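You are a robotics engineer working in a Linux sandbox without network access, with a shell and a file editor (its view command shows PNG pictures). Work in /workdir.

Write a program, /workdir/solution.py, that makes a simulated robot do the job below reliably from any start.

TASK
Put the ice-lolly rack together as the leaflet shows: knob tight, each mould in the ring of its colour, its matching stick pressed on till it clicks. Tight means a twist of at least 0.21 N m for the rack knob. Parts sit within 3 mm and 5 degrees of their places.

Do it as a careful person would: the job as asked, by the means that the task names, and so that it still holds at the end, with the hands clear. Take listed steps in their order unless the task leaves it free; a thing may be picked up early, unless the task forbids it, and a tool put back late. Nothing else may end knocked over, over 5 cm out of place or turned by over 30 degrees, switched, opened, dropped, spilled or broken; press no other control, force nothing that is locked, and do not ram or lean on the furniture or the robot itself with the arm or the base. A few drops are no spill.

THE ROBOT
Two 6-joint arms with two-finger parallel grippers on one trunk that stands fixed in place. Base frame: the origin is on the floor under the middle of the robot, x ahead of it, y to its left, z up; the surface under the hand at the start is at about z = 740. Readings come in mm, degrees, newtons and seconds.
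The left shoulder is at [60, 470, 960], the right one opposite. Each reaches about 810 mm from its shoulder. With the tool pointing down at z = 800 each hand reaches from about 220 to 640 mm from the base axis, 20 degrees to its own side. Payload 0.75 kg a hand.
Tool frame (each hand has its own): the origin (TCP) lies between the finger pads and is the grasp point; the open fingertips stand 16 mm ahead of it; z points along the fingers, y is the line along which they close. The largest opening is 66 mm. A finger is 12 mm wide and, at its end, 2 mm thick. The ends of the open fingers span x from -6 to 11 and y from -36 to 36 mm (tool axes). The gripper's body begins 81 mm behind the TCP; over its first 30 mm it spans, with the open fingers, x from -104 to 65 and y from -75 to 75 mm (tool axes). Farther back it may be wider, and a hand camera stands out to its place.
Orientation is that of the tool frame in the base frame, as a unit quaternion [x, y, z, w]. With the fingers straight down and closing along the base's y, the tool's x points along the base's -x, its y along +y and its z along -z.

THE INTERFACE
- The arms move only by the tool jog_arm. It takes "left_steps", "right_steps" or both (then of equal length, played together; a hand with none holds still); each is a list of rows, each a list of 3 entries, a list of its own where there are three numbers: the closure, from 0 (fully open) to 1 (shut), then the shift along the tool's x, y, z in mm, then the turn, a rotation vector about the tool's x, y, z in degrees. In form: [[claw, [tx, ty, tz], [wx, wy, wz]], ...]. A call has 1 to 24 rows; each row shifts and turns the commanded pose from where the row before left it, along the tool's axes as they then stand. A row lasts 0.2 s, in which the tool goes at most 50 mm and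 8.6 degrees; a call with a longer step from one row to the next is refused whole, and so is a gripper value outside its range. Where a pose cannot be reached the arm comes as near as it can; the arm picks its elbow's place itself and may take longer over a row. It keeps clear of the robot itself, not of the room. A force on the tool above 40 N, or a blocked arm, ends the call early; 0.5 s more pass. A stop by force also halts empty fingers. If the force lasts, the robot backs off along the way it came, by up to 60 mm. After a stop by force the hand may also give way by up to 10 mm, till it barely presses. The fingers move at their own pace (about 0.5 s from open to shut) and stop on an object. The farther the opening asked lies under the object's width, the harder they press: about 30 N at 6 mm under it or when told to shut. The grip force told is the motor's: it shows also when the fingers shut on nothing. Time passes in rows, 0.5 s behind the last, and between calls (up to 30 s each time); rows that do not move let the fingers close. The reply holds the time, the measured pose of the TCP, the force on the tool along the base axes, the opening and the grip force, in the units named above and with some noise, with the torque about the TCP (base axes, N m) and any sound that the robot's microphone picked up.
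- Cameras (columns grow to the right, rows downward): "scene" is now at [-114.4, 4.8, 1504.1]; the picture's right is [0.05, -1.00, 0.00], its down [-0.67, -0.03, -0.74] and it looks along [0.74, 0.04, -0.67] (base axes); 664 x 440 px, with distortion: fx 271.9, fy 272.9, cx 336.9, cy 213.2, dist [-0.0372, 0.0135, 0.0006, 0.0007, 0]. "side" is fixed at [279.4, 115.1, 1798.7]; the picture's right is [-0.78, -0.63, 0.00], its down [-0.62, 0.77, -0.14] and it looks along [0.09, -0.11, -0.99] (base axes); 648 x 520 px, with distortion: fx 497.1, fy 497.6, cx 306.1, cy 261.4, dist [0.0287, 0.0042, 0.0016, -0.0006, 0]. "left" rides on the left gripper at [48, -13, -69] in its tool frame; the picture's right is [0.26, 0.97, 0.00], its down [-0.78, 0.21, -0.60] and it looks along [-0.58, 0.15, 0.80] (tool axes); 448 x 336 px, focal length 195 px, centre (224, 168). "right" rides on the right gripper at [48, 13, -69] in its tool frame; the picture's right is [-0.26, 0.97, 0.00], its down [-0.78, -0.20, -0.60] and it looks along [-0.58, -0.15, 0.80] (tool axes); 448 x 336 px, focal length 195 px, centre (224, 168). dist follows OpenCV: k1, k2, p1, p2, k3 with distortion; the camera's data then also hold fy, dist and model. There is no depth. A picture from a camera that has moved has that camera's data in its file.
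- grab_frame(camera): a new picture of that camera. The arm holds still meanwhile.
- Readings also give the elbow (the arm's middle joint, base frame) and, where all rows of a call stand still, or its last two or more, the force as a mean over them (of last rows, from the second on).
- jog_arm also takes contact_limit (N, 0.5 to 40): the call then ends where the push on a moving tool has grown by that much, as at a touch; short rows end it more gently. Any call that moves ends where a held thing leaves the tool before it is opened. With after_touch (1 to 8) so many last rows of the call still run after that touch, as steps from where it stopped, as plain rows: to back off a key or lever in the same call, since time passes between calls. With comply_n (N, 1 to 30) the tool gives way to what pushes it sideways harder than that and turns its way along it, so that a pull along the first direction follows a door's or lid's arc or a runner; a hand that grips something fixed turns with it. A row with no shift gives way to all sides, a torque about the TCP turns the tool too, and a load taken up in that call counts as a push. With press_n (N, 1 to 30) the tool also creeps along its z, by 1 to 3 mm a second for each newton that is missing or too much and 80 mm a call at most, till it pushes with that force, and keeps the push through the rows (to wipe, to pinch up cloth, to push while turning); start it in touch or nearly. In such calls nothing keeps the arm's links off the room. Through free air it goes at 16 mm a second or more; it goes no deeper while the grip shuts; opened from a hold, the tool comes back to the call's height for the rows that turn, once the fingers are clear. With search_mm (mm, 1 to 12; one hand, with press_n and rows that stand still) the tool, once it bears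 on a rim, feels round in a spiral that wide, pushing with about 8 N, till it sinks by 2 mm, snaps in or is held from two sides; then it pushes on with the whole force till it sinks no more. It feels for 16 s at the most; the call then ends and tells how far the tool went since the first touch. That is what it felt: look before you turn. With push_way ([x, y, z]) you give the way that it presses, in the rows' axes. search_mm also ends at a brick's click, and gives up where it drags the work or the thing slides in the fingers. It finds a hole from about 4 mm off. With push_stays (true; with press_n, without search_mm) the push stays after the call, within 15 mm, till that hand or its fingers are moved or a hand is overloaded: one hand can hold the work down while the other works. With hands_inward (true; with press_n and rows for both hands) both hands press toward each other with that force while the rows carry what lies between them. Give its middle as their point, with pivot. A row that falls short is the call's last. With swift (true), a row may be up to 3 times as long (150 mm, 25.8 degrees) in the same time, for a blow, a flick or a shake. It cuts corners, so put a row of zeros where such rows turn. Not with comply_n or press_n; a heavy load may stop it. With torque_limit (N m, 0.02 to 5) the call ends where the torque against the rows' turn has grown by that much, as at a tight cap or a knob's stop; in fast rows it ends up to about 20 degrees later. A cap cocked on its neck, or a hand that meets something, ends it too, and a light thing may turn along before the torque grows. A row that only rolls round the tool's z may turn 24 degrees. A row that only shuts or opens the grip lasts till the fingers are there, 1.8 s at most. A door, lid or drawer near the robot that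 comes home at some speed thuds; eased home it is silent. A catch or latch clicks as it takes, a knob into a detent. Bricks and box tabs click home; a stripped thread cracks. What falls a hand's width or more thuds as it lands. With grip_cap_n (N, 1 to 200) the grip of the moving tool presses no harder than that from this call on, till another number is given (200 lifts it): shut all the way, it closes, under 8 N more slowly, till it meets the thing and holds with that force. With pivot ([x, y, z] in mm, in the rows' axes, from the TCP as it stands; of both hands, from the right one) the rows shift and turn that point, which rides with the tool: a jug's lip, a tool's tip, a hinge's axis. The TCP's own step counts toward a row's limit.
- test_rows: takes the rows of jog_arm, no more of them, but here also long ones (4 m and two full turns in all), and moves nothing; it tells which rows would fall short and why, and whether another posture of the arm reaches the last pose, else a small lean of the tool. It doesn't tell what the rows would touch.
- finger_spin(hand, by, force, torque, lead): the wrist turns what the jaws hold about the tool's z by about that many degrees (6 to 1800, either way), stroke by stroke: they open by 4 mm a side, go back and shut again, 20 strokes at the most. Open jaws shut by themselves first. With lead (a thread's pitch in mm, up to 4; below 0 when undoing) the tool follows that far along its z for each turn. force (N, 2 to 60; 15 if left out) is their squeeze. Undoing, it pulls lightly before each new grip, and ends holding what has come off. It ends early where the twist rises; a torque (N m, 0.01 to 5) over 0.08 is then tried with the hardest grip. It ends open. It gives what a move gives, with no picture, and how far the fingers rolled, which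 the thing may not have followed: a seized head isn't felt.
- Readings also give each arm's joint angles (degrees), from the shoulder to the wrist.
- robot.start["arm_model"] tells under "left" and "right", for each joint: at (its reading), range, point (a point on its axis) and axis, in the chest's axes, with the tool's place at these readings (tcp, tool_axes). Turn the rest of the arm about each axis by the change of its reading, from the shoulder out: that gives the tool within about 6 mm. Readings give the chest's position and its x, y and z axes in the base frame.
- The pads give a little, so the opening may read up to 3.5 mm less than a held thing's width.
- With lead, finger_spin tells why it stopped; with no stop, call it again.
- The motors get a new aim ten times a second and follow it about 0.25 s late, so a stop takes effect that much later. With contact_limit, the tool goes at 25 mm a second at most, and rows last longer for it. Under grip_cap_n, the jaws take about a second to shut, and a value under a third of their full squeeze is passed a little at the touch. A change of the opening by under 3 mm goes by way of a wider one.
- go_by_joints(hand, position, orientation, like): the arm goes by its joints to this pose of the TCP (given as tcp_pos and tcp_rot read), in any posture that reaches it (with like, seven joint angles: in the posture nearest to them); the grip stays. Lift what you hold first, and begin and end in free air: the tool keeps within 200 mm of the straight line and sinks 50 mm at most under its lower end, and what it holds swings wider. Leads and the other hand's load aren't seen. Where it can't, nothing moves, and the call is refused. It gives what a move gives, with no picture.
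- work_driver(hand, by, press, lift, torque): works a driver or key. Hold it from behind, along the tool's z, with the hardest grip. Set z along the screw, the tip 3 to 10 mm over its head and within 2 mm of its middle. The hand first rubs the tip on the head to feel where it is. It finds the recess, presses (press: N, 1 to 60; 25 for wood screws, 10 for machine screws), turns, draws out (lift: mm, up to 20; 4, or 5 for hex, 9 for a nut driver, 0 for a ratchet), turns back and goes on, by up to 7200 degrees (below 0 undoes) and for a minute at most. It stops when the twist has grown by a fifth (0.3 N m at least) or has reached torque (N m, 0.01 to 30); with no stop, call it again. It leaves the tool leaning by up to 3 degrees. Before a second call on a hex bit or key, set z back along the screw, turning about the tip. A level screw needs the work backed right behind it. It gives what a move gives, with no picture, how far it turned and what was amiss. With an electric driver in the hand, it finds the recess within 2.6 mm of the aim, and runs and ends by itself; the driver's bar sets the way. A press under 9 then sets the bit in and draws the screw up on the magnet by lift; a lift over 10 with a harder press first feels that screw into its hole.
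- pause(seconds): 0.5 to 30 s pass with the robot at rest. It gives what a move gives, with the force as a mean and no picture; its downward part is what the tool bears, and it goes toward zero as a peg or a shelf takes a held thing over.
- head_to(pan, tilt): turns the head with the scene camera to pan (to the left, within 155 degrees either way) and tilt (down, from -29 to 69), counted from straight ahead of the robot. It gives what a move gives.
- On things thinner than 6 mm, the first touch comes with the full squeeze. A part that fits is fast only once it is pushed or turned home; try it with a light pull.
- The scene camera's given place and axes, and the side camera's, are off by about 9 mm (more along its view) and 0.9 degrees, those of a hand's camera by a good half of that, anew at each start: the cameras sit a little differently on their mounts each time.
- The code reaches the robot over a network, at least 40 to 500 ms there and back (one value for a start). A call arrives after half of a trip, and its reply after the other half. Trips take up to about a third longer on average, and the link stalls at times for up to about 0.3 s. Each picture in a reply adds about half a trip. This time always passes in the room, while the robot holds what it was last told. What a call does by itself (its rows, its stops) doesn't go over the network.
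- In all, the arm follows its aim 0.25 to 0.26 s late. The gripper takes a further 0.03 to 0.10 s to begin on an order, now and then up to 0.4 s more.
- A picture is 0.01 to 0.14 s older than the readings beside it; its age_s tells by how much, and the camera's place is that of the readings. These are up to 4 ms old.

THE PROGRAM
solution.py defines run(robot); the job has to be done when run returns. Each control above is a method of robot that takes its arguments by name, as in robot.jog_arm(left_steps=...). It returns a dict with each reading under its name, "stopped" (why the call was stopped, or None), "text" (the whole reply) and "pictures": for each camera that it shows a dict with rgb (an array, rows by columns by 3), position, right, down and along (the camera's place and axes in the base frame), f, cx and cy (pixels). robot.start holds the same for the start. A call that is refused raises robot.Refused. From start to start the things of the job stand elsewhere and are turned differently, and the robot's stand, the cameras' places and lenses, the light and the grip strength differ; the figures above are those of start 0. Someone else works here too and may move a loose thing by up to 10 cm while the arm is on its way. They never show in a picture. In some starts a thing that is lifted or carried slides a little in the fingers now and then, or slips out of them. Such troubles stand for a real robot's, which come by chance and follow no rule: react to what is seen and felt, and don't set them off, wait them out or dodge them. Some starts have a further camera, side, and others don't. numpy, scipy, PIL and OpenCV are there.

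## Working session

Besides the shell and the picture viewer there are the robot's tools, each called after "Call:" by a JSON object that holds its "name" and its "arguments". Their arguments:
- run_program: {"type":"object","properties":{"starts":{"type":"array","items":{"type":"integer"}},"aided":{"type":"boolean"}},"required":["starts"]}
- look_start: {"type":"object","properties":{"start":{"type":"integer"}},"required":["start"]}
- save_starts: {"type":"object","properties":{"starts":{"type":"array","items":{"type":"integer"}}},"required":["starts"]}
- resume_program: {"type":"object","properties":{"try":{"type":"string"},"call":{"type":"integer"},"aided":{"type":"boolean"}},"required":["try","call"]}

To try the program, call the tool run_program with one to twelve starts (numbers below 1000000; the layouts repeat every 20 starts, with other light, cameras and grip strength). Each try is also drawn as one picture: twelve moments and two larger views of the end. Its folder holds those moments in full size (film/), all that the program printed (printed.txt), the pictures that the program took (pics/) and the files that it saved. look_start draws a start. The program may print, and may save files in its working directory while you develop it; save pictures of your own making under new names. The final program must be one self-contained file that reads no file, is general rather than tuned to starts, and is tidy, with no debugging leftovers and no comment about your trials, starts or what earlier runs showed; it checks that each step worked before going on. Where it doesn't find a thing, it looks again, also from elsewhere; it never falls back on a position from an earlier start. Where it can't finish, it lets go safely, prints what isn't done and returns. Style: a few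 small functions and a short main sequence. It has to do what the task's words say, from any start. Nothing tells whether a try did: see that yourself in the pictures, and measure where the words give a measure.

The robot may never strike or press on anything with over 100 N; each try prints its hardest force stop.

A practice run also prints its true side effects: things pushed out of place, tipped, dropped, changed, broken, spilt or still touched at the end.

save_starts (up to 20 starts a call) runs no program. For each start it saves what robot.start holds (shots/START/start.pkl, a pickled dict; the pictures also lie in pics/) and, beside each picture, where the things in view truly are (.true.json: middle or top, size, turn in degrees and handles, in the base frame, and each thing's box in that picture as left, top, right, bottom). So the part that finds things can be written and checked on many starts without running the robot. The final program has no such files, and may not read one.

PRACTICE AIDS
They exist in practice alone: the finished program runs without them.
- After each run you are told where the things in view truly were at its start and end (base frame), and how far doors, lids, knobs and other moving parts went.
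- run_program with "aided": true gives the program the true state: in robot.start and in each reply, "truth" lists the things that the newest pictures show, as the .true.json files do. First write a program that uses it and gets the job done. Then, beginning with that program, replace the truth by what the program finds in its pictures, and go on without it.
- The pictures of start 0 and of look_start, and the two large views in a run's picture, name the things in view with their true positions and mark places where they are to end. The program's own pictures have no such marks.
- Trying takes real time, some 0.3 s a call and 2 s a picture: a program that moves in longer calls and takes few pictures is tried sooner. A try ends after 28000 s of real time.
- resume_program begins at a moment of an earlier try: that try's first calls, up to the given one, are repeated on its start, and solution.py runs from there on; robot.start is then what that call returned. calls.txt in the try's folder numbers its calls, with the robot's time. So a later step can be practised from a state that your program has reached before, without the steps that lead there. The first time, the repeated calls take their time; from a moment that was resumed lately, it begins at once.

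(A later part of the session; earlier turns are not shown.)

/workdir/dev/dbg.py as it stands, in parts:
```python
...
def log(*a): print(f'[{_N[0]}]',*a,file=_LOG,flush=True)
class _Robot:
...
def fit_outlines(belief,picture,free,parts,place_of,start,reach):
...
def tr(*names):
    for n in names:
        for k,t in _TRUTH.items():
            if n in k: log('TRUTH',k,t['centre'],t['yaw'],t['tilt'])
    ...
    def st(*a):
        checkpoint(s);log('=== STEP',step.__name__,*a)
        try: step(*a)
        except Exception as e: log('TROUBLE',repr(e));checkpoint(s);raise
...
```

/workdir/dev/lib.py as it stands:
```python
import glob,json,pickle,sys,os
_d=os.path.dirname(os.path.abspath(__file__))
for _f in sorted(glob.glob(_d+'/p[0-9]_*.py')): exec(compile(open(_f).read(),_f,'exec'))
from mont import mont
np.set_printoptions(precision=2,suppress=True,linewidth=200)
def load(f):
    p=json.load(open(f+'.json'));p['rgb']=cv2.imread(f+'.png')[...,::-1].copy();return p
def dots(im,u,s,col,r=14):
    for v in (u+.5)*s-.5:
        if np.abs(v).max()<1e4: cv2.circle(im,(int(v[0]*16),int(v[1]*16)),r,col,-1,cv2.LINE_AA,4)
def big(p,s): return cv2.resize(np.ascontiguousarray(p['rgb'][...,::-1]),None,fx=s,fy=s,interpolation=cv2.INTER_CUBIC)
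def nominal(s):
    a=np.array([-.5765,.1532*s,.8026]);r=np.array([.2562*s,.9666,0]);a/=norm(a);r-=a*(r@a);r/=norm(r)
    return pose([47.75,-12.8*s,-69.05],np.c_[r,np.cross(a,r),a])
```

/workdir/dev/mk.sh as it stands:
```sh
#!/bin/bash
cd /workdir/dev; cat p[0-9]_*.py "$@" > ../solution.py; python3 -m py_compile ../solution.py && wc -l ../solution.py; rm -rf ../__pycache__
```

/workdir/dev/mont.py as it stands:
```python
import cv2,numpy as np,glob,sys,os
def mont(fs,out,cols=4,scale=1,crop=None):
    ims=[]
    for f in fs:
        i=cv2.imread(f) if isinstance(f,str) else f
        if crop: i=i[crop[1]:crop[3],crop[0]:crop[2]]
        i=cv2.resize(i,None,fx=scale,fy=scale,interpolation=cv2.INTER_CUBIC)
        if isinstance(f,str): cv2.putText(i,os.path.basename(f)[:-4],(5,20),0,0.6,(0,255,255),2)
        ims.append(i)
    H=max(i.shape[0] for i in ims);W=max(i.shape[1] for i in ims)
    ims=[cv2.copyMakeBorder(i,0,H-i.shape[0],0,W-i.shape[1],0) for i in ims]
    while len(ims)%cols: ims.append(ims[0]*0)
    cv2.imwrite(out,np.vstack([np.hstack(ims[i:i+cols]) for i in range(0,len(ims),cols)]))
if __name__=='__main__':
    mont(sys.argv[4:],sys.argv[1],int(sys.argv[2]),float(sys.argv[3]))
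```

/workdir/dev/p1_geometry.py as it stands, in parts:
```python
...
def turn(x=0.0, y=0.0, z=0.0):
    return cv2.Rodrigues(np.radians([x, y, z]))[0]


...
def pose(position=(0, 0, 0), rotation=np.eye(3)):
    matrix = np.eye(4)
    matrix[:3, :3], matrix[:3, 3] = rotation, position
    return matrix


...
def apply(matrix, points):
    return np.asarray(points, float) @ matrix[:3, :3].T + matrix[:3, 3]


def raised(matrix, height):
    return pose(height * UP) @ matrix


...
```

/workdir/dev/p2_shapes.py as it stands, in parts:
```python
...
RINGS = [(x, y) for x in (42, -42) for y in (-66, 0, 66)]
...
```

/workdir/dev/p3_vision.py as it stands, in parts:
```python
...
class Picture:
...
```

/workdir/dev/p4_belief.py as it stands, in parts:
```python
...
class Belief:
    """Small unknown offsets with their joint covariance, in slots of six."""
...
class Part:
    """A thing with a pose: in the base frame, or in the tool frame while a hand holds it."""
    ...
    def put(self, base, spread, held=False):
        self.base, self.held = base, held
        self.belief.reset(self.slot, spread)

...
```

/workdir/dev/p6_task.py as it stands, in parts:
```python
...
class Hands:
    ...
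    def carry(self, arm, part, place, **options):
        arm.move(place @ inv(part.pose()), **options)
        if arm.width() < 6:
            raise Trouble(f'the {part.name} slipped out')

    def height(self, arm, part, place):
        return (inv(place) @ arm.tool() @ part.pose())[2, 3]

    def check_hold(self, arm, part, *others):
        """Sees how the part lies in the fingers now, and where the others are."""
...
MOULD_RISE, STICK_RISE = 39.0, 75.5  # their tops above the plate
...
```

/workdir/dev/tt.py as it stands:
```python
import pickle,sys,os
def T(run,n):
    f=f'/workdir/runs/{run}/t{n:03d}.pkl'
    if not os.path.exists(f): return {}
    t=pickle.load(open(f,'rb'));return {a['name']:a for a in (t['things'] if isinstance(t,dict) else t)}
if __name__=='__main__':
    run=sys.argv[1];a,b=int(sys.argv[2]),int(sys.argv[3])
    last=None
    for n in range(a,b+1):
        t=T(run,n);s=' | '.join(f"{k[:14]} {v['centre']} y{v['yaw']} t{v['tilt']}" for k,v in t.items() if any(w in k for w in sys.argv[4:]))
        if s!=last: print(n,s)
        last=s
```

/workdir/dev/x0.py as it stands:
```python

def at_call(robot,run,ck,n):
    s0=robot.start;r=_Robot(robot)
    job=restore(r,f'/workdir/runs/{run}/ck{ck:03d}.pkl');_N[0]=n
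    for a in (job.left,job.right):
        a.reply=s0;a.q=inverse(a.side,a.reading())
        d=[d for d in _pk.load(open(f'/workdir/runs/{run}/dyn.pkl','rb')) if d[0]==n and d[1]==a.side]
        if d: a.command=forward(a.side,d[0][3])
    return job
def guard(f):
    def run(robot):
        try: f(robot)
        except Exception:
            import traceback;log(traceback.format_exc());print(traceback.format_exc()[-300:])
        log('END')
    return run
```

```bash
cd /workdir/dev; python3 tt.py 014_start1 575 600 "green lolly"; python3 tt.py 014_start2 648 674 "red lolly"; python3 tt.py 014_start4 534 560 "green lolly"; python3 tt.py 014_start4 620 644 "orange lolly";python3 tt.py 014_start7 617 640 "orange lolly"; R=../runs/014_start1; ls $R/r58*.png $R/r59*.png
```

```text
575 green lolly mo [348.0, 43.0, 793.0] y-177.0 t1 | green lolly st [347.0, 44.0, 832.0] y165.0 t3
576 green lolly mo [348.0, 44.0, 793.0] y-177.0 t1 | green lolly st [347.0, 44.0, 833.0] y164.0 t3
577 green lolly mo [348.0, 44.0, 793.0] y-177.0 t2 | green lolly st [347.0, 44.0, 833.0] y164.0 t3
579 green lolly mo [348.0, 44.0, 793.0] y-177.0 t0 | green lolly st [346.0, 44.0, 832.0] y165.0 t5
648 red lolly moul [256.0, 42.0, 793.0] y-178.0 t0 | red lolly stic [255.0, 43.0, 851.0] y-175.0 t1
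649 red lolly moul [256.0, 42.0, 793.0] y-178.0 t0 | red lolly stic [255.0, 43.0, 844.0] y-175.0 t1
650 red lolly moul [256.0, 42.0, 793.0] y-178.0 t0 | red lolly stic [255.0, 43.0, 843.0] y-175.0 t1
651 red lolly moul [257.0, 42.0, 793.0] y-177.0 t0 | red lolly stic [255.0, 41.0, 834.0] y-175.0 t2
652 red lolly moul [257.0, 42.0, 793.0] y-176.0 t2 | red lolly stic [256.0, 43.0, 833.0] y-174.0 t1
654 red lolly moul [257.0, 42.0, 793.0] y-176.0 t1 | red lolly stic [256.0, 43.0, 833.0] y-175.0 t1
656 red lolly moul [257.0, 42.0, 793.0] y-177.0 t0 | red lolly stic [255.0, 42.0, 833.0] y-175.0 t2
657 red lolly moul [257.0, 42.0, 793.0] y-177.0 t0 | red lolly stic [255.0, 42.0, 832.0] y-175.0 t3
658 red lolly moul [257.0, 42.0, 793.0] y-177.0 t0 | red lolly stic [254.0, 42.0, 832.0] y-176.0 t3
659 red lolly moul [257.0, 42.0, 793.0] y-177.0 t1 | red lolly stic [254.0, 42.0, 832.0] y-176.0 t4
660 red lolly moul [257.0, 42.0, 793.0] y-177.0 t1 | red lolly stic [255.0, 42.0, 833.0] y-176.0 t4
663 red lolly moul [256.0, 42.0, 793.0] y-169.0 t0 | red lolly stic [253.0, 42.0, 832.0] y-168.0 t5
534 green lolly mo [348.0, 45.0, 793.0] y-178.0 t0 | green lolly st [347.0, 45.0, 851.0] y177.0 t0
535 green lolly mo [349.0, 45.0, 793.0] y-173.0 t2 | green lolly st [349.0, 46.0, 849.0] y177.0 t0
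536 green lolly mo [349.0, 45.0, 793.0] y-173.0 t1 | green lolly st [348.0, 45.0, 845.0] y177.0 t0
537 green lolly mo [349.0, 44.0, 793.0] y-173.0 t0 | green lolly st [348.0, 45.0, 839.0] y177.0 t0
538 green lolly mo [349.0, 44.0, 793.0] y-173.0 t0 | green lolly st [348.0, 44.0, 833.0] y177.0 t0
539 green lolly mo [349.0, 45.0, 793.0] y-173.0 t1 | green lolly st [349.0, 46.0, 833.0] y177.0 t1
540 green lolly mo [349.0, 45.0, 793.0] y-172.0 t1 | green lolly st [349.0, 46.0, 833.0] y177.0 t1
541 green lolly mo [349.0, 45.0, 793.0] y-172.0 t0 | green lolly st [349.0, 46.0, 833.0] y177.0 t1
542 green lolly mo [349.0, 45.0, 793.0] y-172.0 t0 | green lolly st [348.0, 46.0, 833.0] y177.0 t2
544 green lolly mo [349.0, 45.0, 793.0] y-172.0 t0 | green lolly st [348.0, 45.0, 833.0] y177.0 t2
545 green lolly mo [349.0, 44.0, 793.0] y-172.0 t1 | green lolly st [348.0, 44.0, 833.0] y176.0 t2
546 green lolly mo [349.0, 44.0, 793.0] y-172.0 t1 | green lolly st [347.0, 44.0, 833.0] y176.0 t3
547 green lolly mo [349.0, 44.0, 793.0] y-172.0 t1 | green lolly st [348.0, 44.0, 833.0] y176.0 t3
548 green lolly mo [349.0, 44.0, 793.0] y-172.0 t2 | green lolly st [348.0, 44.0, 833.0] y176.0 t3
549 green lolly mo [349.0, 44.0, 793.0] y-172.0 t2 | green lolly st [348.0, 44.0, 833.0] y177.0 t3
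550 green lolly mo [348.0, 45.0, 793.0] y-170.0 t0 | green lolly st [346.0, 46.0, 832.0] y179.0 t4
620 orange lolly m [259.0, -14.0, 793.0] y-177.0 t0 | orange lolly s [257.0, -14.0, 851.0] y177.0 t1
621 orange lolly m [259.0, -14.0, 793.0] y-177.0 t0 | orange lolly s [257.0, -13.0, 845.0] y177.0 t1
622 orange lolly m [259.0, -14.0, 793.0] y-177.0 t0 | orange lolly s [257.0, -14.0, 839.0] y177.0 t1
623 orange lolly m [259.0, -13.0, 793.0] y-177.0 t0 | orange lolly s [258.0, -13.0, 837.0] y177.0 t1
624 orange lolly m [259.0, -13.0, 793.0] y-177.0 t0 | orange lolly s [258.0, -13.0, 834.0] y177.0 t1
625 orange lolly m [259.0, -13.0, 793.0] y-177.0 t0 | orange lolly s [259.0, -13.0, 833.0] y177.0 t1
626 orange lolly m [259.0, -13.0, 793.0] y-177.0 t0 | orange lolly s [259.0, -13.0, 833.0] y176.0 t1
628 orange lolly m [259.0, -13.0, 793.0] y-177.0 t0 | orange lolly s [258.0, -13.0, 833.0] y176.0 t1
630 orange lolly m [259.0, -14.0, 793.0] y-177.0 t0 | orange lolly s [258.0, -14.0, 833.0] y176.0 t2
631 orange lolly m [259.0, -14.0, 793.0] y-177.0 t1 | orange lolly s [258.0, -14.0, 832.0] y176.0 t3
632 orange lolly m [260.0, -14.0, 793.0] y-177.0 t1 | orange lolly s [259.0, -14.0, 832.0] y176.0 t3
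635 orange lolly m [258.0, -13.0, 793.0] y-170.0 t0 | orange lolly s [257.0, -13.0, 832.0] y-177.0 t4
617 orange lolly m [280.0, -15.0, 793.0] y-175.0 t0 | orange lolly s [278.0, -15.0, 850.0] y-176.0 t1
618 orange lolly m [280.0, -15.0, 793.0] y-175.0 t0 | orange lolly s [278.0, -15.0, 844.0] y-176.0 t1
619 orange lolly m [280.0, -15.0, 793.0] y-175.0 t0 | orange lolly s [278.0, -15.0, 838.0] y-176.0 t1
620 orange lolly m [280.0, -15.0, 793.0] y-175.0 t0 | orange lolly s [279.0, -15.0, 833.0] y-176.0 t0
621 orange lolly m [281.0, -15.0, 793.0] y-173.0 t1 | orange lolly s [280.0, -14.0, 834.0] y-176.0 t2
622 orange lolly m [281.0, -15.0, 793.0] y-173.0 t1 | orange lolly s [280.0, -14.0, 833.0] y-176.0 t2
625 orange lolly m [280.0, -15.0, 793.0] y-173.0 t1 | orange lolly s [279.0, -14.0, 833.0] y-176.0 t1
626 orange lolly m [280.0, -15.0, 793.0] y-173.0 t0 | orange lolly s [279.0, -15.0, 833.0] y-176.0 t1
627 orange lolly m [280.0, -15.0, 793.0] y-173.0 t0 | orange lolly s [279.0, -15.0, 833.0] y-176.0 t2
628 orange lolly m [280.0, -15.0, 793.0] y-173.0 t0 | orange lolly s [279.0, -15.0, 832.0] y-176.0 t3
629 orange lolly m [280.0, -15.0, 793.0] y-173.0 t0 | orange lolly s [279.0, -16.0, 832.0] y-177.0 t3
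631 orange lolly m [280.0, -15.0, 793.0] y-173.0 t0 | orange lolly s [279.0, -15.0, 832.0] y-177.0 t3
632 orange lolly m [281.0, -15.0, 793.0] y-173.0 t1 | orange lolly s [279.0, -15.0, 832.0] y-177.0 t3
633 orange lolly m [280.0, -15.0, 793.0] y-168.0 t0 | orange lolly s [278.0, -15.0, 832.0] y-172.0 t5
../runs/014_start1/r598.pngls: cannot access '../runs/014_start1/r58*.png': No such file or directory
```

```bash
cd /workdir/dev; cat > x1.py <<'E'
@guard
def run(robot):
    job=at_call(robot,'014_start1',575,568)
    arm=job.right;stick=job.sticks['green'];mould=job.moulds['green']
    seat=raised(mould.pose(), STICK_RISE - MOULD_RISE)
    def go(x,y,h,push):
        job.carry(arm,stick,pose((x,y,h))@seat,step=3,free=False,push=push)
        tr('green lolly');h=job.height(arm,stick,seat);log('h',h);return h
    for x,y in ((-1.5,0),(-1,1),(0,0),(1.2,0),(1,-1)):
        go(x,y,10,0)
        job.check_hold(arm,stick,job.plate)
        go(x,y,10,0)
        if go(x,y,3,3)<5 : return
E
./mk.sh dbg.py x0.py x1.py
```

```text
1036 ../solution.py
```

Call:
{"name": "resume_program", "arguments": {"try": "014_start1", "call": 568, "aided": true}}

```text
start 1: the program ran to its end; ended at 746 s after 20 calls; force stops 0; side effects: wj stick green is still touched; picture: runs/017_start1/film.png
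truly, at the start (base frame, mm): lolly stand middle [458.0, -8.0, 774.0], turned -86.0 degrees; lolly rack plate middle [627.0, 230.0, 770.0], turned -90.0 degrees; red lolly mould middle [497.0, 230.0, 789.0], turned 180.0 degrees; orange lolly mould middle [427.0, 300.0, 789.0], turned 180.0 degrees; yellow lolly mould middle [497.0, 160.0, 789.0], turned 180.0 degrees; green lolly mould middle [427.0, 160.0, 789.0], turned 180.0 degrees; blue lolly mould middle [497.0, 300.0, 789.0], turned 180.0 degrees; purple lolly mould middle [427.0, 230.0, 789.0], turned 180.0 degrees; rack knob middle [627.0, 85.0, 767.0], turned 180.0 degrees; red lolly stick middle [444.0, -355.0, 807.0], turned 165.0 degrees; orange lolly stick middle [512.0, -373.0, 807.0], turned 165.0 degrees; yellow lolly stick middle [548.0, -238.0, 807.0], turned 165.0 degrees; green lolly stick middle [480.0, -220.0, 807.0], turned 165.0 degrees; blue lolly stick middle [462.0, -288.0, 807.0], turned 165.0 degrees; purple lolly stick middle [530.0, -306.0, 807.0], turned 165.0 degrees; mould board middle [462.0, 230.0, 750.0], turned -90.0 degrees
truly, at the end (base frame, mm): lolly stand middle [306.0, -22.0, 774.0], turned -91.0 degrees; lolly rack plate middle [306.0, -22.0, 792.0], turned -90.0 degrees; red lolly mould middle [264.0, 44.0, 793.0], turned -180.0 degrees; orange lolly mould middle [263.0, -22.0, 793.0], turned -179.0 degrees; yellow lolly mould middle [263.0, -88.0, 793.0], turned -179.0 degrees; green lolly mould middle [348.0, 43.0, 793.0], turned -176.0 degrees; blue lolly mould middle [348.0, -22.0, 793.0], turned -179.0 degrees; purple lolly mould middle [348.0, -88.0, 793.0], turned -173.0 degrees; rack knob middle [306.0, -22.0, 814.0], turned 154.0 degrees; red lolly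 stick middle [444.0, -355.0, 807.0], turned 165.0 degrees; orange lolly stick middle [512.0, -373.0, 807.0], turned 165.0 degrees; yellow lolly stick middle [548.0, -238.0, 807.0], turned 165.0 degrees; green lolly stick middle [348.0, 43.0, 833.0], turned 166.0 degrees; blue lolly stick middle [347.0, -22.0, 826.0], turned 165.0 degrees; purple lolly stick middle [348.0, -88.0, 827.0], turned 164.0 degrees; mould board middle [460.0, 231.0, 750.0], turned -90.0 degrees
```

```bash
cd /workdir/runs/017_start1; cat log.txt | cut -c1-200
```

```text
[569] r move [350.   48.1 865.7]  err [ 1.1  0.2 -1.3] [-0.  -0.1  0.2] F [-0.2, -2.9, -7.0] w 11.5 t 730.0
[569] TRUTH green lolly mould [348.0, 43.0, 795.0] -177.0 0
[569] TRUTH green lolly stick [347.0, 43.0, 836.0] 166.0 1
[569] h 8.72750301655548
[570] fit green stick* 0.65 d[ 0.   0.  -0.1] at[ -6.3  -0.1 -13.7][-18.5  -0.3 -54.2]; plate 0.69 d[-0.  0.  0.] at[310.7 -17.1 795.3][-0.   0.  -0.4];
[571] r move [349.9  48.  865.8]  err [ 1.1  0.4 -0.8] [ 0.1 -0.   0.1] F [7.2, 13.8, -4.1] w 11.5 t 731.3
[571] TRUTH green lolly mould [348.0, 43.0, 796.0] -177.0 0
[571] TRUTH green lolly stick [347.0, 43.0, 836.0] 165.0 1
[571] h 9.183494141642418
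[572] r move [349.9  48.  858.8] push3 err [1.1 0.5 3.6] [0.2 0.1 0.1] F [0.9, 3.9, 12.7] w 11.5 t 732.5
[572] TRUTH green lolly mould [348.0, 43.0, 793.0] -177.0 0
[572] TRUTH green lolly stick [347.0, 43.0, 833.0] 166.0 1
[572] h 6.632432727264231
[573] r move [350.4  49.  865.8]  err [1.1 0.4 0.2] [ 0.1 -0.   0.2] F [-4.0, -9.8, -2.4] w 11.5 t 733.5
[573] TRUTH green lolly mould [348.0, 43.0, 797.0] -177.0 1
[573] TRUTH green lolly stick [347.0, 44.0, 837.0] 165.0 1
[573] h 10.183228447507576
[574] fit green stick* 0.65 d[0.  0.1 0.1] at[ -6.4  -0.1 -13.7][-18.6  -0.1 -54.2]; plate 0.63 d[0. 0. 0.] at[310.7 -17.1 795.3][-0.   0.  -0.4];
[575] r move [350.4  49.  865.8]  err [1.1 0.6 0.3] [-0.  -0.   0.2] F [7.2, 11.9, -3.8] w 11.5 t 734.6
[575] TRUTH green lolly mould [348.0, 43.0, 797.0] -177.0 1
[575] TRUTH green lolly stick [347.0, 44.0, 837.0] 165.0 1
[575] h 10.288704602221237
[576] r move [350.4  49.  858.8] push3 err [1.5 0.8 3.5] [ 0.3 -0.2  0.2] F [3.7, 8.9, 15.5] w 11.5 t 735.8
[576] TRUTH green lolly mould [348.0, 43.0, 793.0] -177.0 2
[576] TRUTH green lolly stick [348.0, 44.0, 833.0] 166.0 2
[576] h 6.528642749707901
[577] r move [351.4  48.  865.8]  err [ 0.5  1.  -2.8] [0.3 0.  0.3] F [7.6, 16.1, -5.9] w 11.5 t 736.8
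[577] TRUTH green lolly mould [348.0, 43.0, 794.0] -176.0 2
[577] TRUTH green lolly stick [347.0, 44.0, 834.0] 166.0 2
[577] h 7.205831917134116
[578] fit green stick* 0.65 d[-0.   0.1  0.2] at[ -6.5   0.  -13.8][-18.6   0.  -54.2]; plate 0.70 d[ 0.3 -0.2  0.1] at[310.7 -17.1 795.3][-0.   0.  -0.4];
[579] r move [351.4  47.9 865.6]  err [ 0.   0.9 -2.4] [-0.1 -0.1  0.2] F [3.0, 7.0, -7.0] w 11.5 t 738.0
[579] TRUTH green lolly mould [348.0, 43.0, 795.0] -176.0 2
[579] TRUTH green lolly stick [347.0, 43.0, 835.0] 165.0 1
[579] h 7.643017928404186
[580] r move [351.4  47.9 858.6] push3 err [-0.2  0.7  3.6] [ 0.1 -0.1  0.4] F [3.0, 5.1, 12.5] w 11.5 t 739.0
[580] TRUTH green lolly mould [348.0, 43.0, 793.0] -176.0 1
[580] TRUTH green lolly stick [347.0, 43.0, 833.0] 166.0 1
[580] h 6.61927919951235
[581] r move [352.6  47.9 865.6]  err [-1.1  0.9 -3.8] [ 0.3 -0.1  0.3] F [2.3, 6.1, -1.1] w 11.5 t 740.0
[581] TRUTH green lolly mould [348.0, 43.0, 793.0] -176.0 2
[581] TRUTH green lolly stick [347.0, 43.0, 833.0] 165.0 1
[581] h 6.234166246004724
[582] fit green stick* 0.70 d[-0.1  0.1 -0. ] at[ -6.5   0.  -13.8][-18.6   0.2 -54.2]; plate 0.65 d[-0.3  0.2 -0.1] at[310.7 -17.1 795.3][-0.   0.  -0.4];
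[583] r move [352.6  47.9 865.6]  err [-0.5  0.  -3.7] [0.2 0.1 0.2] F [0.9, 3.0, -7.0] w 11.5 t 741.4
[583] TRUTH green lolly mould [348.0, 43.0, 793.0] -176.0 2
[583] TRUTH green lolly stick [348.0, 43.0, 833.0] 165.0 1
[583] h 6.317197482810661
[584] r move [352.6  47.9 858.6] push3 err [-0.   1.1  3.9] [ 0.5 -0.   0.3] F [-3.4, -6.8, 10.0] w 11.5 t 742.4
[584] TRUTH green lolly mould [348.0, 44.0, 793.0] -177.0 2
[584] TRUTH green lolly stick [348.0, 44.0, 833.0] 165.0 1
[584] h 6.861844987682199
[585] r move [352.4  46.9 865.6]  err [-0.1  0.8 -2.8] [-0.   0.2  0.2] F [0.5, -0.3, -9.1] w 11.5 t 743.4
[585] TRUTH green lolly mould [348.0, 43.0, 794.0] -176.0 2
[585] TRUTH green lolly stick [348.0, 43.0, 834.0] 165.0 1
[585] h 7.165565340844973
[586] fit green stick* 0.63 d[ 0.1 -0.  -0.1] at[ -6.5  -0.  -13.7][-18.5  -0.1 -54.2]; plate 0.64 d[ 0. -0. -0.] at[310.7 -17.1 795.3][-0.   0.  -0.4];
[587] r move [352.4  46.9 865.7]  err [ 0.2  0.6 -1.7] [0.2 0.2 0.2] F [3.8, 7.3, -6.7] w 11.5 t 744.8
[587] TRUTH green lolly mould [348.0, 43.0, 795.0] -176.0 2
[587] TRUTH green lolly stick [348.0, 43.0, 835.0] 165.0 1
[587] h 8.300836754372815
[588] r move [352.4  46.9 858.7] push3 err [-0.5  1.7  3.6] [ 0.3 -0.2  0.4] F [2.6, 6.1, 13.7] w 11.5 t 745.8
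[588] TRUTH green lolly mould [348.0, 43.0, 793.0] -176.0 2
[588] TRUTH green lolly stick [348.0, 43.0, 833.0] 166.0 1
[588] h 6.655988494357665
[588] END
```

```bash
cd /workdir/dev; cat > x1.py <<'E'
@guard
def run(robot):
    job=at_call(robot,'014_start1',575,568)
    arm=job.right;stick=job.sticks['green'];mould=job.moulds['green']
    seat=raised(mould.pose(), STICK_RISE - MOULD_RISE)
    def go(x,y,h,push):
        job.carry(arm,stick,pose((x,y,h))@seat,step=2,free=False,push=push)
        tr('green lolly','stand');h=job.height(arm,stick,seat);log('h',h);return h
    for r in (4,6):
      for a in np.radians(np.arange(180,540,45)):
        if go(r*np.cos(a),r*np.sin(a),5,3)<5: break
      else: continue
      break
    go(0,0,3,3);go(0,0,0,6)
E
./mk.sh dbg.py x0.py x1.py
```

```text
1037 ../solution.py
```

Call:
{"name": "resume_program", "arguments": {"try": "014_start1", "call": 568, "aided": true}}

```text
start 1: the program ran to its end; ended at 751 s after 18 calls; force stops 0; side effects: wj stick green is still touched; picture: runs/018_start1/film.png
truly, at the start (base frame, mm): lolly stand middle [458.0, -8.0, 774.0], turned -86.0 degrees; lolly rack plate middle [627.0, 230.0, 770.0], turned -90.0 degrees; red lolly mould middle [497.0, 230.0, 789.0], turned 180.0 degrees; orange lolly mould middle [427.0, 300.0, 789.0], turned 180.0 degrees; yellow lolly mould middle [497.0, 160.0, 789.0], turned 180.0 degrees; green lolly mould middle [427.0, 160.0, 789.0], turned 180.0 degrees; blue lolly mould middle [497.0, 300.0, 789.0], turned 180.0 degrees; purple lolly mould middle [427.0, 230.0, 789.0], turned 180.0 degrees; rack knob middle [627.0, 85.0, 767.0], turned 180.0 degrees; red lolly stick middle [444.0, -355.0, 807.0], turned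 165.0 degrees; orange lolly stick middle [512.0, -373.0, 807.0], turned 165.0 degrees; yellow lolly stick middle [548.0, -238.0, 807.0], turned 165.0 degrees; green lolly stick middle [480.0, -220.0, 807.0], turned 165.0 degrees; blue lolly stick middle [462.0, -288.0, 807.0], turned 165.0 degrees; purple lolly stick middle [530.0, -306.0, 807.0], turned 165.0 degrees; mould board middle [462.0, 230.0, 750.0], turned -90.0 degrees
truly, at the end (base frame, mm): lolly stand middle [306.0, -22.0, 774.0], turned -91.0 degrees; lolly rack plate middle [306.0, -22.0, 792.0], turned -90.0 degrees; red lolly mould middle [264.0, 45.0, 793.0], turned -180.0 degrees; orange lolly mould middle [264.0, -21.0, 793.0], turned -179.0 degrees; yellow lolly mould middle [263.0, -88.0, 793.0], turned -179.0 degrees; green lolly mould middle [349.0, 44.0, 793.0], turned -177.0 degrees; blue lolly mould middle [348.0, -22.0, 793.0], turned -179.0 degrees; purple lolly mould middle [348.0, -88.0, 793.0], turned -173.0 degrees; rack knob middle [306.0, -22.0, 814.0], turned 154.0 degrees; red lolly stick middle [444.0, -355.0, 807.0], turned 165.0 degrees; orange lolly stick middle [512.0, -373.0, 807.0], turned 165.0 degrees; yellow lolly stick middle [548.0, -238.0, 807.0], turned 165.0 degrees; green lolly stick middle [349.0, 45.0, 833.0], turned 165.0 degrees; blue lolly stick middle [347.0, -22.0, 826.0], turned 165.0 degrees; purple lolly stick middle [348.0, -88.0, 827.0], turned 164.0 degrees; mould board middle [460.0, 231.0, 750.0], turned -90.0 degrees
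```

```bash
cd /workdir/runs/018_start1; cat > /workdir/dev/sh.py <<'E'
import sys,re
out=''
for l in open(sys.argv[1]):
    l=l.rstrip()
    if 'TRUTH' in l: out+=' |'+re.sub(r'\.0','',l.split('TRUTH')[1].replace(' lolly ',' ').replace(',',''))
    elif re.match(r'\[\d+\] h ',l): out+=' h%.1f'%float(l.split()[-1])
    else: out+='\n'+re.sub(r' +',' ',re.sub(r' w [\d.]+ t [\d.]+','',l))[:170]
print(out)
E
python3 /workdir/dev/sh.py log.txt
```

```text
[569] r move [347.5 48.1 860.7] push3 err [3.3 1.1 1.5] [ 0.4 -0.5 0.3] F [7.0, 13.7, 14.3] | green mould [348 44 793] -177 0 | green stick [347 44 833] 166 1 | stand [306 -22 774] -91 0 h6.5
[570] r move [348.6 45.2 860.7] push3 err [1.8 3.1 1.3] [ 0.5 -0.4 0.3] F [3.6, 5.5, 11.0] | green mould [348 43 793] -177 0 | green stick [347 44 833] 166 1 | stand [306 -22 774] -91 0 h6.3
[571] r move [351.5 44.1 860.7] push3 err [-0.7 4.1 1.1] [ 0.7 -0.2 0.3] F [4.5, 10.9, 12.0] | green mould [348 43 793] -177 0 | green stick [347 43 833] 166 1 | stand [306 -22 774] -91 0 h6.1
[572] r move [354.3 45.2 860.7] push3 err [-2.8 3.1 1.4] [0.6 0.2 0.3] F [-8.1, -12.8, 7.7] | green mould [348 43 793] -177 1 | green stick [347 43 833] 165 0 | stand [306 -22 774] -91 0 h6.4
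[573] r move [355.5 48.1 860.7] push3 err [-2.5 1.5 1.5] [0.5 0.2 0.3] F [-10.1, -17.2, 8.2] | green mould [349 44 793] -177 2 | green stick [349 44 833] 165 1 | stand [306 -22 774] -91 0 h6.5
[574] r move [354.3 50.9 860.7] push3 err [-0.8 -0.4 1.6] [0.1 0.2 0.2] F [-10.7, -19.7, 7.9] | green mould [349 44 793] -177 2 | green stick [349 45 833] 165 2 | stand [306 -22 774] -91 0 h6.6
[575] r move [351.5 52.1 860.7] push3 err [ 1.9 -1.4 1.7] [0.1 0. 0.1] F [-8.3, -18.3, 8.4] | green mould [349 44 793] -177 2 | green stick [349 45 833] 165 2 | stand [306 -22 774] -91 0 h6.7
[576] r move [348.6 50.9 860.7] push3 err [ 3.9 -0.1 1.7] [-0.1 -0.5 0.1] F [3.8, 6.2, 14.1] | green mould [349 44 793] -177 2 | green stick [349 45 833] 165 2 | stand [306 -22 774] -91 0 h6.7
[577] r move [345.5 48.1 860.7] push3 err [4.5 0.8 1.1] [ 0.1 -0.6 0.4] F [10.2, 15.3, 13.6] | green mould [348 43 793] -177 0 | green stick [346 44 833] 165 2 | stand [306 -22 774] -91 0 h6.1
[578] r move [347.2 43.8 860.7] push3 err [2.1 3.1 1. ] [ 0.4 -0.6 0.4] F [9.2, 18.2, 12.3] | green mould [348 43 793] -177 1 | green stick [346 42 833] 165 2 | stand [306 -22 774] -91 0 h6.1
[579] r move [351.5 42.1 860.7] push3 err [-2. 4.6 1. ] [ 0.6 -0.3 0.5] F [6.8, 18.1, 13.5] | green mould [348 43 793] -177 1 | green stick [346 42 833] 165 2 | stand [306 -22 774] -91 0 h6.0
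[580] r move [355.7 43.8 860.7] push3 err [-4.7 3.3 1.1] [0.5 0.1 0.6] F [-11.2, -14.9, 6.3] | green mould [348 43 793] -177 1 | green stick [347 42 833] 165 1 | stand [306 -22 774] -91 0 h6.1
[581] r move [357.5 48.1 860.7] push3 err [-4.6 1.8 1.2] [0.1 0.2 0.5] F [-11.9, -18.8, 7.7] | green mould [349 44 793] -177 2 | green stick [349 44 833] 165 1 | stand [306 -22 774] -91 0 h6.2
[582] r move [355.7 52.3 860.7] push3 err [-2.1 -1.4 1.1] [-0.2 0.3 0.4] F [-12.6, -24.1, 10.1] | green mould [349 44 793] -177 2 | green stick [349 45 833] 165 2 | stand [306 -22 774] -91 0 h6.1
[583] r move [351.5 54.1 860.7] push3 err [ 2. -2.9 1.2] [-0.3 0.1 0.1] F [-9.7, -24.4, 8.8] | green mould [349 44 793] -177 2 | green stick [349 45 833] 165 2 | stand [306 -22 774] -91 0 h6.2
[584] r move [347.2 52.3 860.7] push3 err [ 5.6 -1.6 1.2] [-0.1 -0.3 0.2] F [8.4, 12.5, 16.3] | green mould [349 44 793] -177 2 | green stick [349 45 833] 165 2 | stand [306 -22 774] -91 0 h6.2
[585] r move [351.5 48.1 858.7] push3 err [1.4 2.2 3.2] [ 0.1 -0.2 0.4] F [5.4, 12.0, 15.9] | green mould [349 44 793] -177 2 | green stick [349 45 833] 165 1 | stand [306 -22 774] -91 0 h6.2
[586] r move [351.5 48.1 855.7] push6 err [1.1 1.7 5.8] [ 0.5 -0.4 0.4] F [4.0, 12.2, 20.7] | green mould [349 44 793] -177 2 | green stick [349 45 833] 165 1 | stand [306 -22 774] -91 0 h5.8
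[586] END
```

```bash
cd /workdir/dev; cat > x1.py <<'E'
@guard
def run(robot):
    job=at_call(robot,'014_start1',575,568)
    arm=job.right;stick=job.sticks['green'];mould=job.moulds['green']
    seat=raised(mould.pose(), STICK_RISE - MOULD_RISE)
    class Done(Exception): pass
    def go(x,y,h,push,rot=(0,0,0),piv=43):
        P=pose((0,0,-piv))
        job.carry(arm,stick,pose((x,y,h))@seat@P@pose(rotation=turn(*rot))@inv(P),step=2,free=False,push=push)
        tr('green lolly');h=job.height(arm,stick,seat);log('h',h)
        if h<4.5: raise Done
    try:
        log('twist')
        for a in (10,20,0,-10,-20,0): go(0,0,5,3,(0,0,a))
        log('rock about cap')
        for a in np.radians(np.arange(0,361,45)): go(0,0,5,3,(5*np.cos(a),5*np.sin(a),0))
        log('rock about bottom')
        for a in np.radians(np.arange(0,361,45)): go(0,0,5,3,(5*np.cos(a),5*np.sin(a),0),125)
    except Done: pass
    try: go(0,0,3,3)
    except Done: pass
    try: go(0,0,0,6)
    except Done: pass
E
./mk.sh dbg.py x0.py x1.py
```

```text
1046 ../solution.py
```

Call:
{"name": "resume_program", "arguments": {"try": "014_start1", "call": 568, "aided": true}}

```text
start 1: the program ran to its end; ended at 743 s after 14 calls; force stops 0; side effects: wj stick green is still touched; picture: runs/019_start1/film.png
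truly, at the start (base frame, mm): lolly stand middle [458.0, -8.0, 774.0], turned -86.0 degrees; lolly rack plate middle [627.0, 230.0, 770.0], turned -90.0 degrees; red lolly mould middle [497.0, 230.0, 789.0], turned 180.0 degrees; orange lolly mould middle [427.0, 300.0, 789.0], turned 180.0 degrees; yellow lolly mould middle [497.0, 160.0, 789.0], turned 180.0 degrees; green lolly mould middle [427.0, 160.0, 789.0], turned 180.0 degrees; blue lolly mould middle [497.0, 300.0, 789.0], turned 180.0 degrees; purple lolly mould middle [427.0, 230.0, 789.0], turned 180.0 degrees; rack knob middle [627.0, 85.0, 767.0], turned 180.0 degrees; red lolly stick middle [444.0, -355.0, 807.0], turned 165.0 degrees; orange lolly stick middle [512.0, -373.0, 807.0], turned 165.0 degrees; yellow lolly stick middle [548.0, -238.0, 807.0], turned 165.0 degrees; green lolly stick middle [480.0, -220.0, 807.0], turned 165.0 degrees; blue lolly stick middle [462.0, -288.0, 807.0], turned 165.0 degrees; purple lolly stick middle [530.0, -306.0, 807.0], turned 165.0 degrees; mould board middle [462.0, 230.0, 750.0], turned -90.0 degrees
truly, at the end (base frame, mm): lolly stand middle [306.0, -22.0, 774.0], turned -91.0 degrees; lolly rack plate middle [306.0, -22.0, 792.0], turned -90.0 degrees; red lolly mould middle [264.0, 44.0, 793.0], turned -180.0 degrees; orange lolly mould middle [263.0, -22.0, 793.0], turned -179.0 degrees; yellow lolly mould middle [263.0, -88.0, 793.0], turned -179.0 degrees; green lolly mould middle [349.0, 44.0, 793.0], turned 173.0 degrees; blue lolly mould middle [348.0, -22.0, 793.0], turned -179.0 degrees; purple lolly mould middle [348.0, -88.0, 793.0], turned -173.0 degrees; rack knob middle [306.0, -22.0, 814.0], turned 154.0 degrees; red lolly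 stick middle [444.0, -355.0, 807.0], turned 165.0 degrees; orange lolly stick middle [512.0, -373.0, 807.0], turned 165.0 degrees; yellow lolly stick middle [548.0, -238.0, 807.0], turned 165.0 degrees; green lolly stick middle [349.0, 44.0, 827.0], turned 159.0 degrees; blue lolly stick middle [347.0, -22.0, 826.0], turned 165.0 degrees; purple lolly stick middle [348.0, -88.0, 827.0], turned 164.0 degrees; mould board middle [460.0, 231.0, 750.0], turned -90.0 degrees
```

```bash
cd /workdir/runs/; python3 /workdir/dev/sh.py $(ls -d 0* | tail -1)/log.txt
```

```text
[568] twist
[569] r move [351.6 47.9 860.7] push3 err [0.6 2.2 1.5] [ 0.3 -0.2 -0.5] F [5.7, 13.8, 15.3] | green mould [350 44 793] -169 1 | green stick [348 45 833] 174 1 h6.5
[570] r move [351.9 47.7 860.7] push3 err [0.7 2.1 1.2] [ 0.3 -0. -0.4] F [5.7, 12.1, 14.2] | green mould [350 45 793] -165 0 | green stick [348 45 833] -180 1 h6.2
[571] r move [351.5 48.1 860.7] push3 err [0.6 1.4 1.1] [ 0.4 -0.1 0.6] F [-7.8, -15.9, 6.0] | green mould [349 44 793] -179 0 | green stick [348 44 833] 161 1 h6.1
[572] r move [351.3 48.3 860.7] push3 err [1.2 1.2 1.3] [ 0.3 -0. 0.4] F [-5.8, -16.2, 5.8] | green mould [349 44 793] 172 1 | green stick [348 44 833] 151 0 h6.3
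[573] r move [351.2 48.5 860.7] push3 err [1.5 1.2 1.4] [ 0.4 -0.1 0.4] F [-5.6, -16.7, 6.2] | green mould [350 44 793] 162 1 | green stick [348 44 833] 141 0 h6.4
[574] r move [351.5 48.1 860.7] push3 err [0.6 1.5 0.7] [ 0.3 -0.2 -0.3] F [6.1, 15.4, 14.5] | green mould [349 44 793] 173 0 | green stick [348 44 833] 159 1 h5.7
[574] rock about cap
[575] r move [351.5 45.6 860.6] push3 err [1.4 0.9 0.6] [-0.2 -0.3 0.5] F [4.2, 12.2, 15.2] | green mould [349 44 793] 173 0 | green stick [348 43 833] 161 3 h5.5
[576] r move [353.2 46.3 860.7] push3 err [2.4 0.1 1.2] [ 0.4 -0.6 0.3] F [-8.0, -14.9, 5.6] | green mould [349 44 793] 173 3 | green stick [350 42 833] 160 3 h6.1
[577] r move [353.9 48.1 860.8] push3 err [ 2.1 -0.2 1.4] [ 0.6 -0.3 0.1] F [-5.7, -15.6, 4.4] | green mould [349 44 793] 173 3 | green stick [350 43 834] 159 3 h6.3
[578] r move [353.2 49.8 860.8] push3 err [-0.5 0.8 1.1] [0.6 0.1 0.1] F [-9.5, -17.4, 5.9] | green mould [348 44 793] 173 2 | green stick [348 45 833] 159 1 h5.9
[579] r move [351.5 50.5 860.7] push3 err [-1.6 1.5 1.1] [0.4 0.4 0.1] F [0.3, -0.7, 9.6] | green mould [348 44 793] 173 2 | green stick [346 45 833] 159 3 h5.9
[580] r move [349.7 49.8 860.6] push3 err [ 0.6 0.8 -1.6] [-0.3 0.1 0.5] F [7.0, 16.1, 11.9] | green mould [349 44 793] 173 3 | green stick [349 45 831] 159 9 h3.2
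[581] r move [351.5 48.1 858.7] push3 err [ 0.4 0.2 -3.1] [-0.3 -0. -0.2] F [6.9, 15.1, 12.6] | green mould [349 44 793] 172 0 | green stick [349 44 828] 158 6 h-0.1
[582] ! jog_arm {} ['heard: snap'] [350.8, 44.6, 856.3] F [4.7, 9.2, 22.0] T [-0.92, 0.07, -0.3] w 11.8 q6 29.3 t 743.2
[582] r move [351.5 48.1 855.7] push6 err [ 0.5 0.2 -0.4] [-0.1 -0. 0.1] F [4.7, 9.2, 22.0] | green mould [349 44 793] 173 1 | green stick [349 44 827] 159 3 h-0.5
[582] END
```

```bash
cd /workdir/dev; cat > j2.py <<'E'
from lib import *
from tt import T
rows=[]
for d in sorted(glob.glob('../runs/%s_*'%sys.argv[1])):
    R=pickle.load(open(d+'/rec.pkl','rb'));last={}
    for r in R:
        names=[p[0] for p in r['parts']]
        if len(names)==3 and 'stick' in names[0] and 'mould' in names[1]: last.setdefault(names[0],[]).append(r)
    for k,rs in last.items():
      for i,r in enumerate(rs[-2:]):
        S,M,P=[p[4] for p in r['parts']]
        W=inv(P)  # camera -> plate frame (about base axes)
        s=apply(W@S,(0,0,-44.5));m=apply(W@M,(0,0,-41))
        t=T(d[8:],r['n']);c=k.split()[0]
        a=t[c+' lolly stick'];b=t[c+' lolly mould'];pl=t['lolly rack plate']
        td=turn(z=-(pl['yaw']+90))@(np.array(a['centre'])-b['centre'])
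        tm=turn(z=-(pl['yaw']+90))@(np.array(b['centre'])-pl['centre'])
        ring=np.array(min(RINGS,key=lambda q:norm(q-m[:2])))
        rows.append([int(d.split('start')[1]),i,*(td-(s-m)),*(s-m)[:2],*(tm[:2]-m[:2]),*(m[:2]-ring),*((W@S)[:2,2]*57.3),a['tilt']])
rows=np.array(rows)
for i in (0,1):
    r=rows[rows[:,1]==i];print(i,r.mean(0)[2:],'\n ',r.std(0)[2:])
for s in np.unique(rows[:,0]): print(s,rows[rows[:,0]==s].mean(0)[2:])
E
python3 j2.py 014
```

```text
0 [-0.75 -0.35  1.08  0.63 -0.24 -0.07 -0.02 -0.48  0.36 -0.03 -0.06  0.28] 
  [0.46 0.46 0.39 0.79 0.7  0.57 0.43 0.32 0.31 0.19 0.24 0.45]
1 [-0.91 -0.41  1.08  0.56  0.02 -0.05 -0.02 -0.49  0.36 -0.07 -0.03  0.28] 
  [0.34 0.48 0.47 0.75 0.59 0.58 0.43 0.32 0.31 0.2  0.2  0.45]
1.0 [-0.74 -0.24  1.09  0.74 -0.59 -0.2  -0.4  -0.46  0.4  -0.15  0.    0.33]
2.0 [-0.76 -0.3   1.44  0.86  0.06  0.68  0.39 -0.92  0.42 -0.   -0.16  0.42]
3.0 [-0.79 -0.65  0.91  0.6   0.04 -0.51 -0.32 -0.49  0.21 -0.02 -0.05  0.17]
4.0 [-1.02 -0.4   1.24  0.21  0.16 -0.06  0.27 -0.33  0.37 -0.01 -0.06  0.  ]
5.0 [-0.75 -0.34  1.03  0.81 -0.24 -0.63  0.1  -0.35  0.43 -0.06  0.01  0.42]
7.0 [-0.92 -0.37  0.78  0.34 -0.06  0.36 -0.14 -0.37  0.31 -0.05 -0.    0.33]
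```

```bash
cd /workdir/dev; cat > j3.py <<'E'
from lib import *
from tt import T
recs=[]
for d in sorted(glob.glob('../runs/014_*')):
    R=pickle.load(open(d+'/rec.pkl','rb'))
    for r in R:
        names=[p[0] for p in r['parts']]
        if len(names)==3 and 'stick' in names[0] and 'mould' in names[1]:
            data=dict(r['data']);data['rgb']=cv2.imread(f"{d}/r{r['n']:03d}.png")[...,::-1].copy()
            recs.append((d,r,Picture(data)))
def test(prof):
    out=[]
    for d,r,pic in recs[1::2]:
        S,M,P=[p[4] for p in r['parts']];c=r['parts'][0][1]
        b=Belief(1);st=Part(b,'s',c,prof,0);st.put(S,(3,3,3,.3,.3,.1))
        x,cov,sh=fit_outlines(b,pic,st.slot,[st],lambda x:[st.pose(x)],b.x,5)
        W=inv(P);s=apply(W@st.pose(x),(0,0,-44.5));m=apply(W@M,(0,0,-41))
        t=T(d[8:],r['n']);a=t[c+' lolly stick'];bb=t[c+' lolly mould'];pl=t['lolly rack plate']
        td=turn(z=-(pl['yaw']+90))@(np.array(a['centre'])-bb['centre'])
        out.append([*(td-(s-m)),sh[0]])
    out=np.array(out);print(prof[1:],out.mean(0),out.std(0))
def P(r=20,t=-35,b=-43,h=7.5,n=6.2): return [(0,0),(h,0),(h,-4),(n,-8),(n,t),(r,t),(r,b),(0,b)]
for p in (P(),P(19.7),P(19.5),P(19.5,b=-42.5),P(19.5,b=-43.5),P(19.7,h=7.2),P(19.5,t=-36,b=-44)): test(p)
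E
python3 j3.py
```

```text
[(7.5, 0), (7.5, -4), (6.2, -8), (6.2, -35), (20, -35), (20, -43), (0, -43)] [-1.01 -0.49  1.12  0.72] [0.47 0.55 0.54 0.06]
[(7.5, 0), (7.5, -4), (6.2, -8), (6.2, -35), (19.7, -35), (19.7, -43), (0, -43)] [-0.41 -0.13  0.77  0.73] [0.44 0.53 0.52 0.06]
[(7.5, 0), (7.5, -4), (6.2, -8), (6.2, -35), (19.5, -35), (19.5, -43), (0, -43)] [-0.02  0.1   0.55  0.73] [0.41 0.52 0.52 0.06]
[(7.5, 0), (7.5, -4), (6.2, -8), (6.2, -35), (19.5, -35), (19.5, -42.5), (0, -42.5)] [0.15 0.22 0.47 0.72] [0.43 0.53 0.53 0.07]
[(7.5, 0), (7.5, -4), (6.2, -8), (6.2, -35), (19.5, -35), (19.5, -43.5), (0, -43.5)] [-0.23 -0.05  0.66  0.71] [0.4  0.51 0.49 0.07]
[(7.2, 0), (7.2, -4), (6.2, -8), (6.2, -35), (19.7, -35), (19.7, -43), (0, -43)] [-0.33 -0.12  0.57  0.72] [0.44 0.53 0.53 0.07]
[(7.5, 0), (7.5, -4), (6.2, -8), (6.2, -36), (19.5, -36), (19.5, -44), (0, -44)] [-0.47 -0.21  0.76  0.65] [0.42 0.52 0.55 0.05]
```

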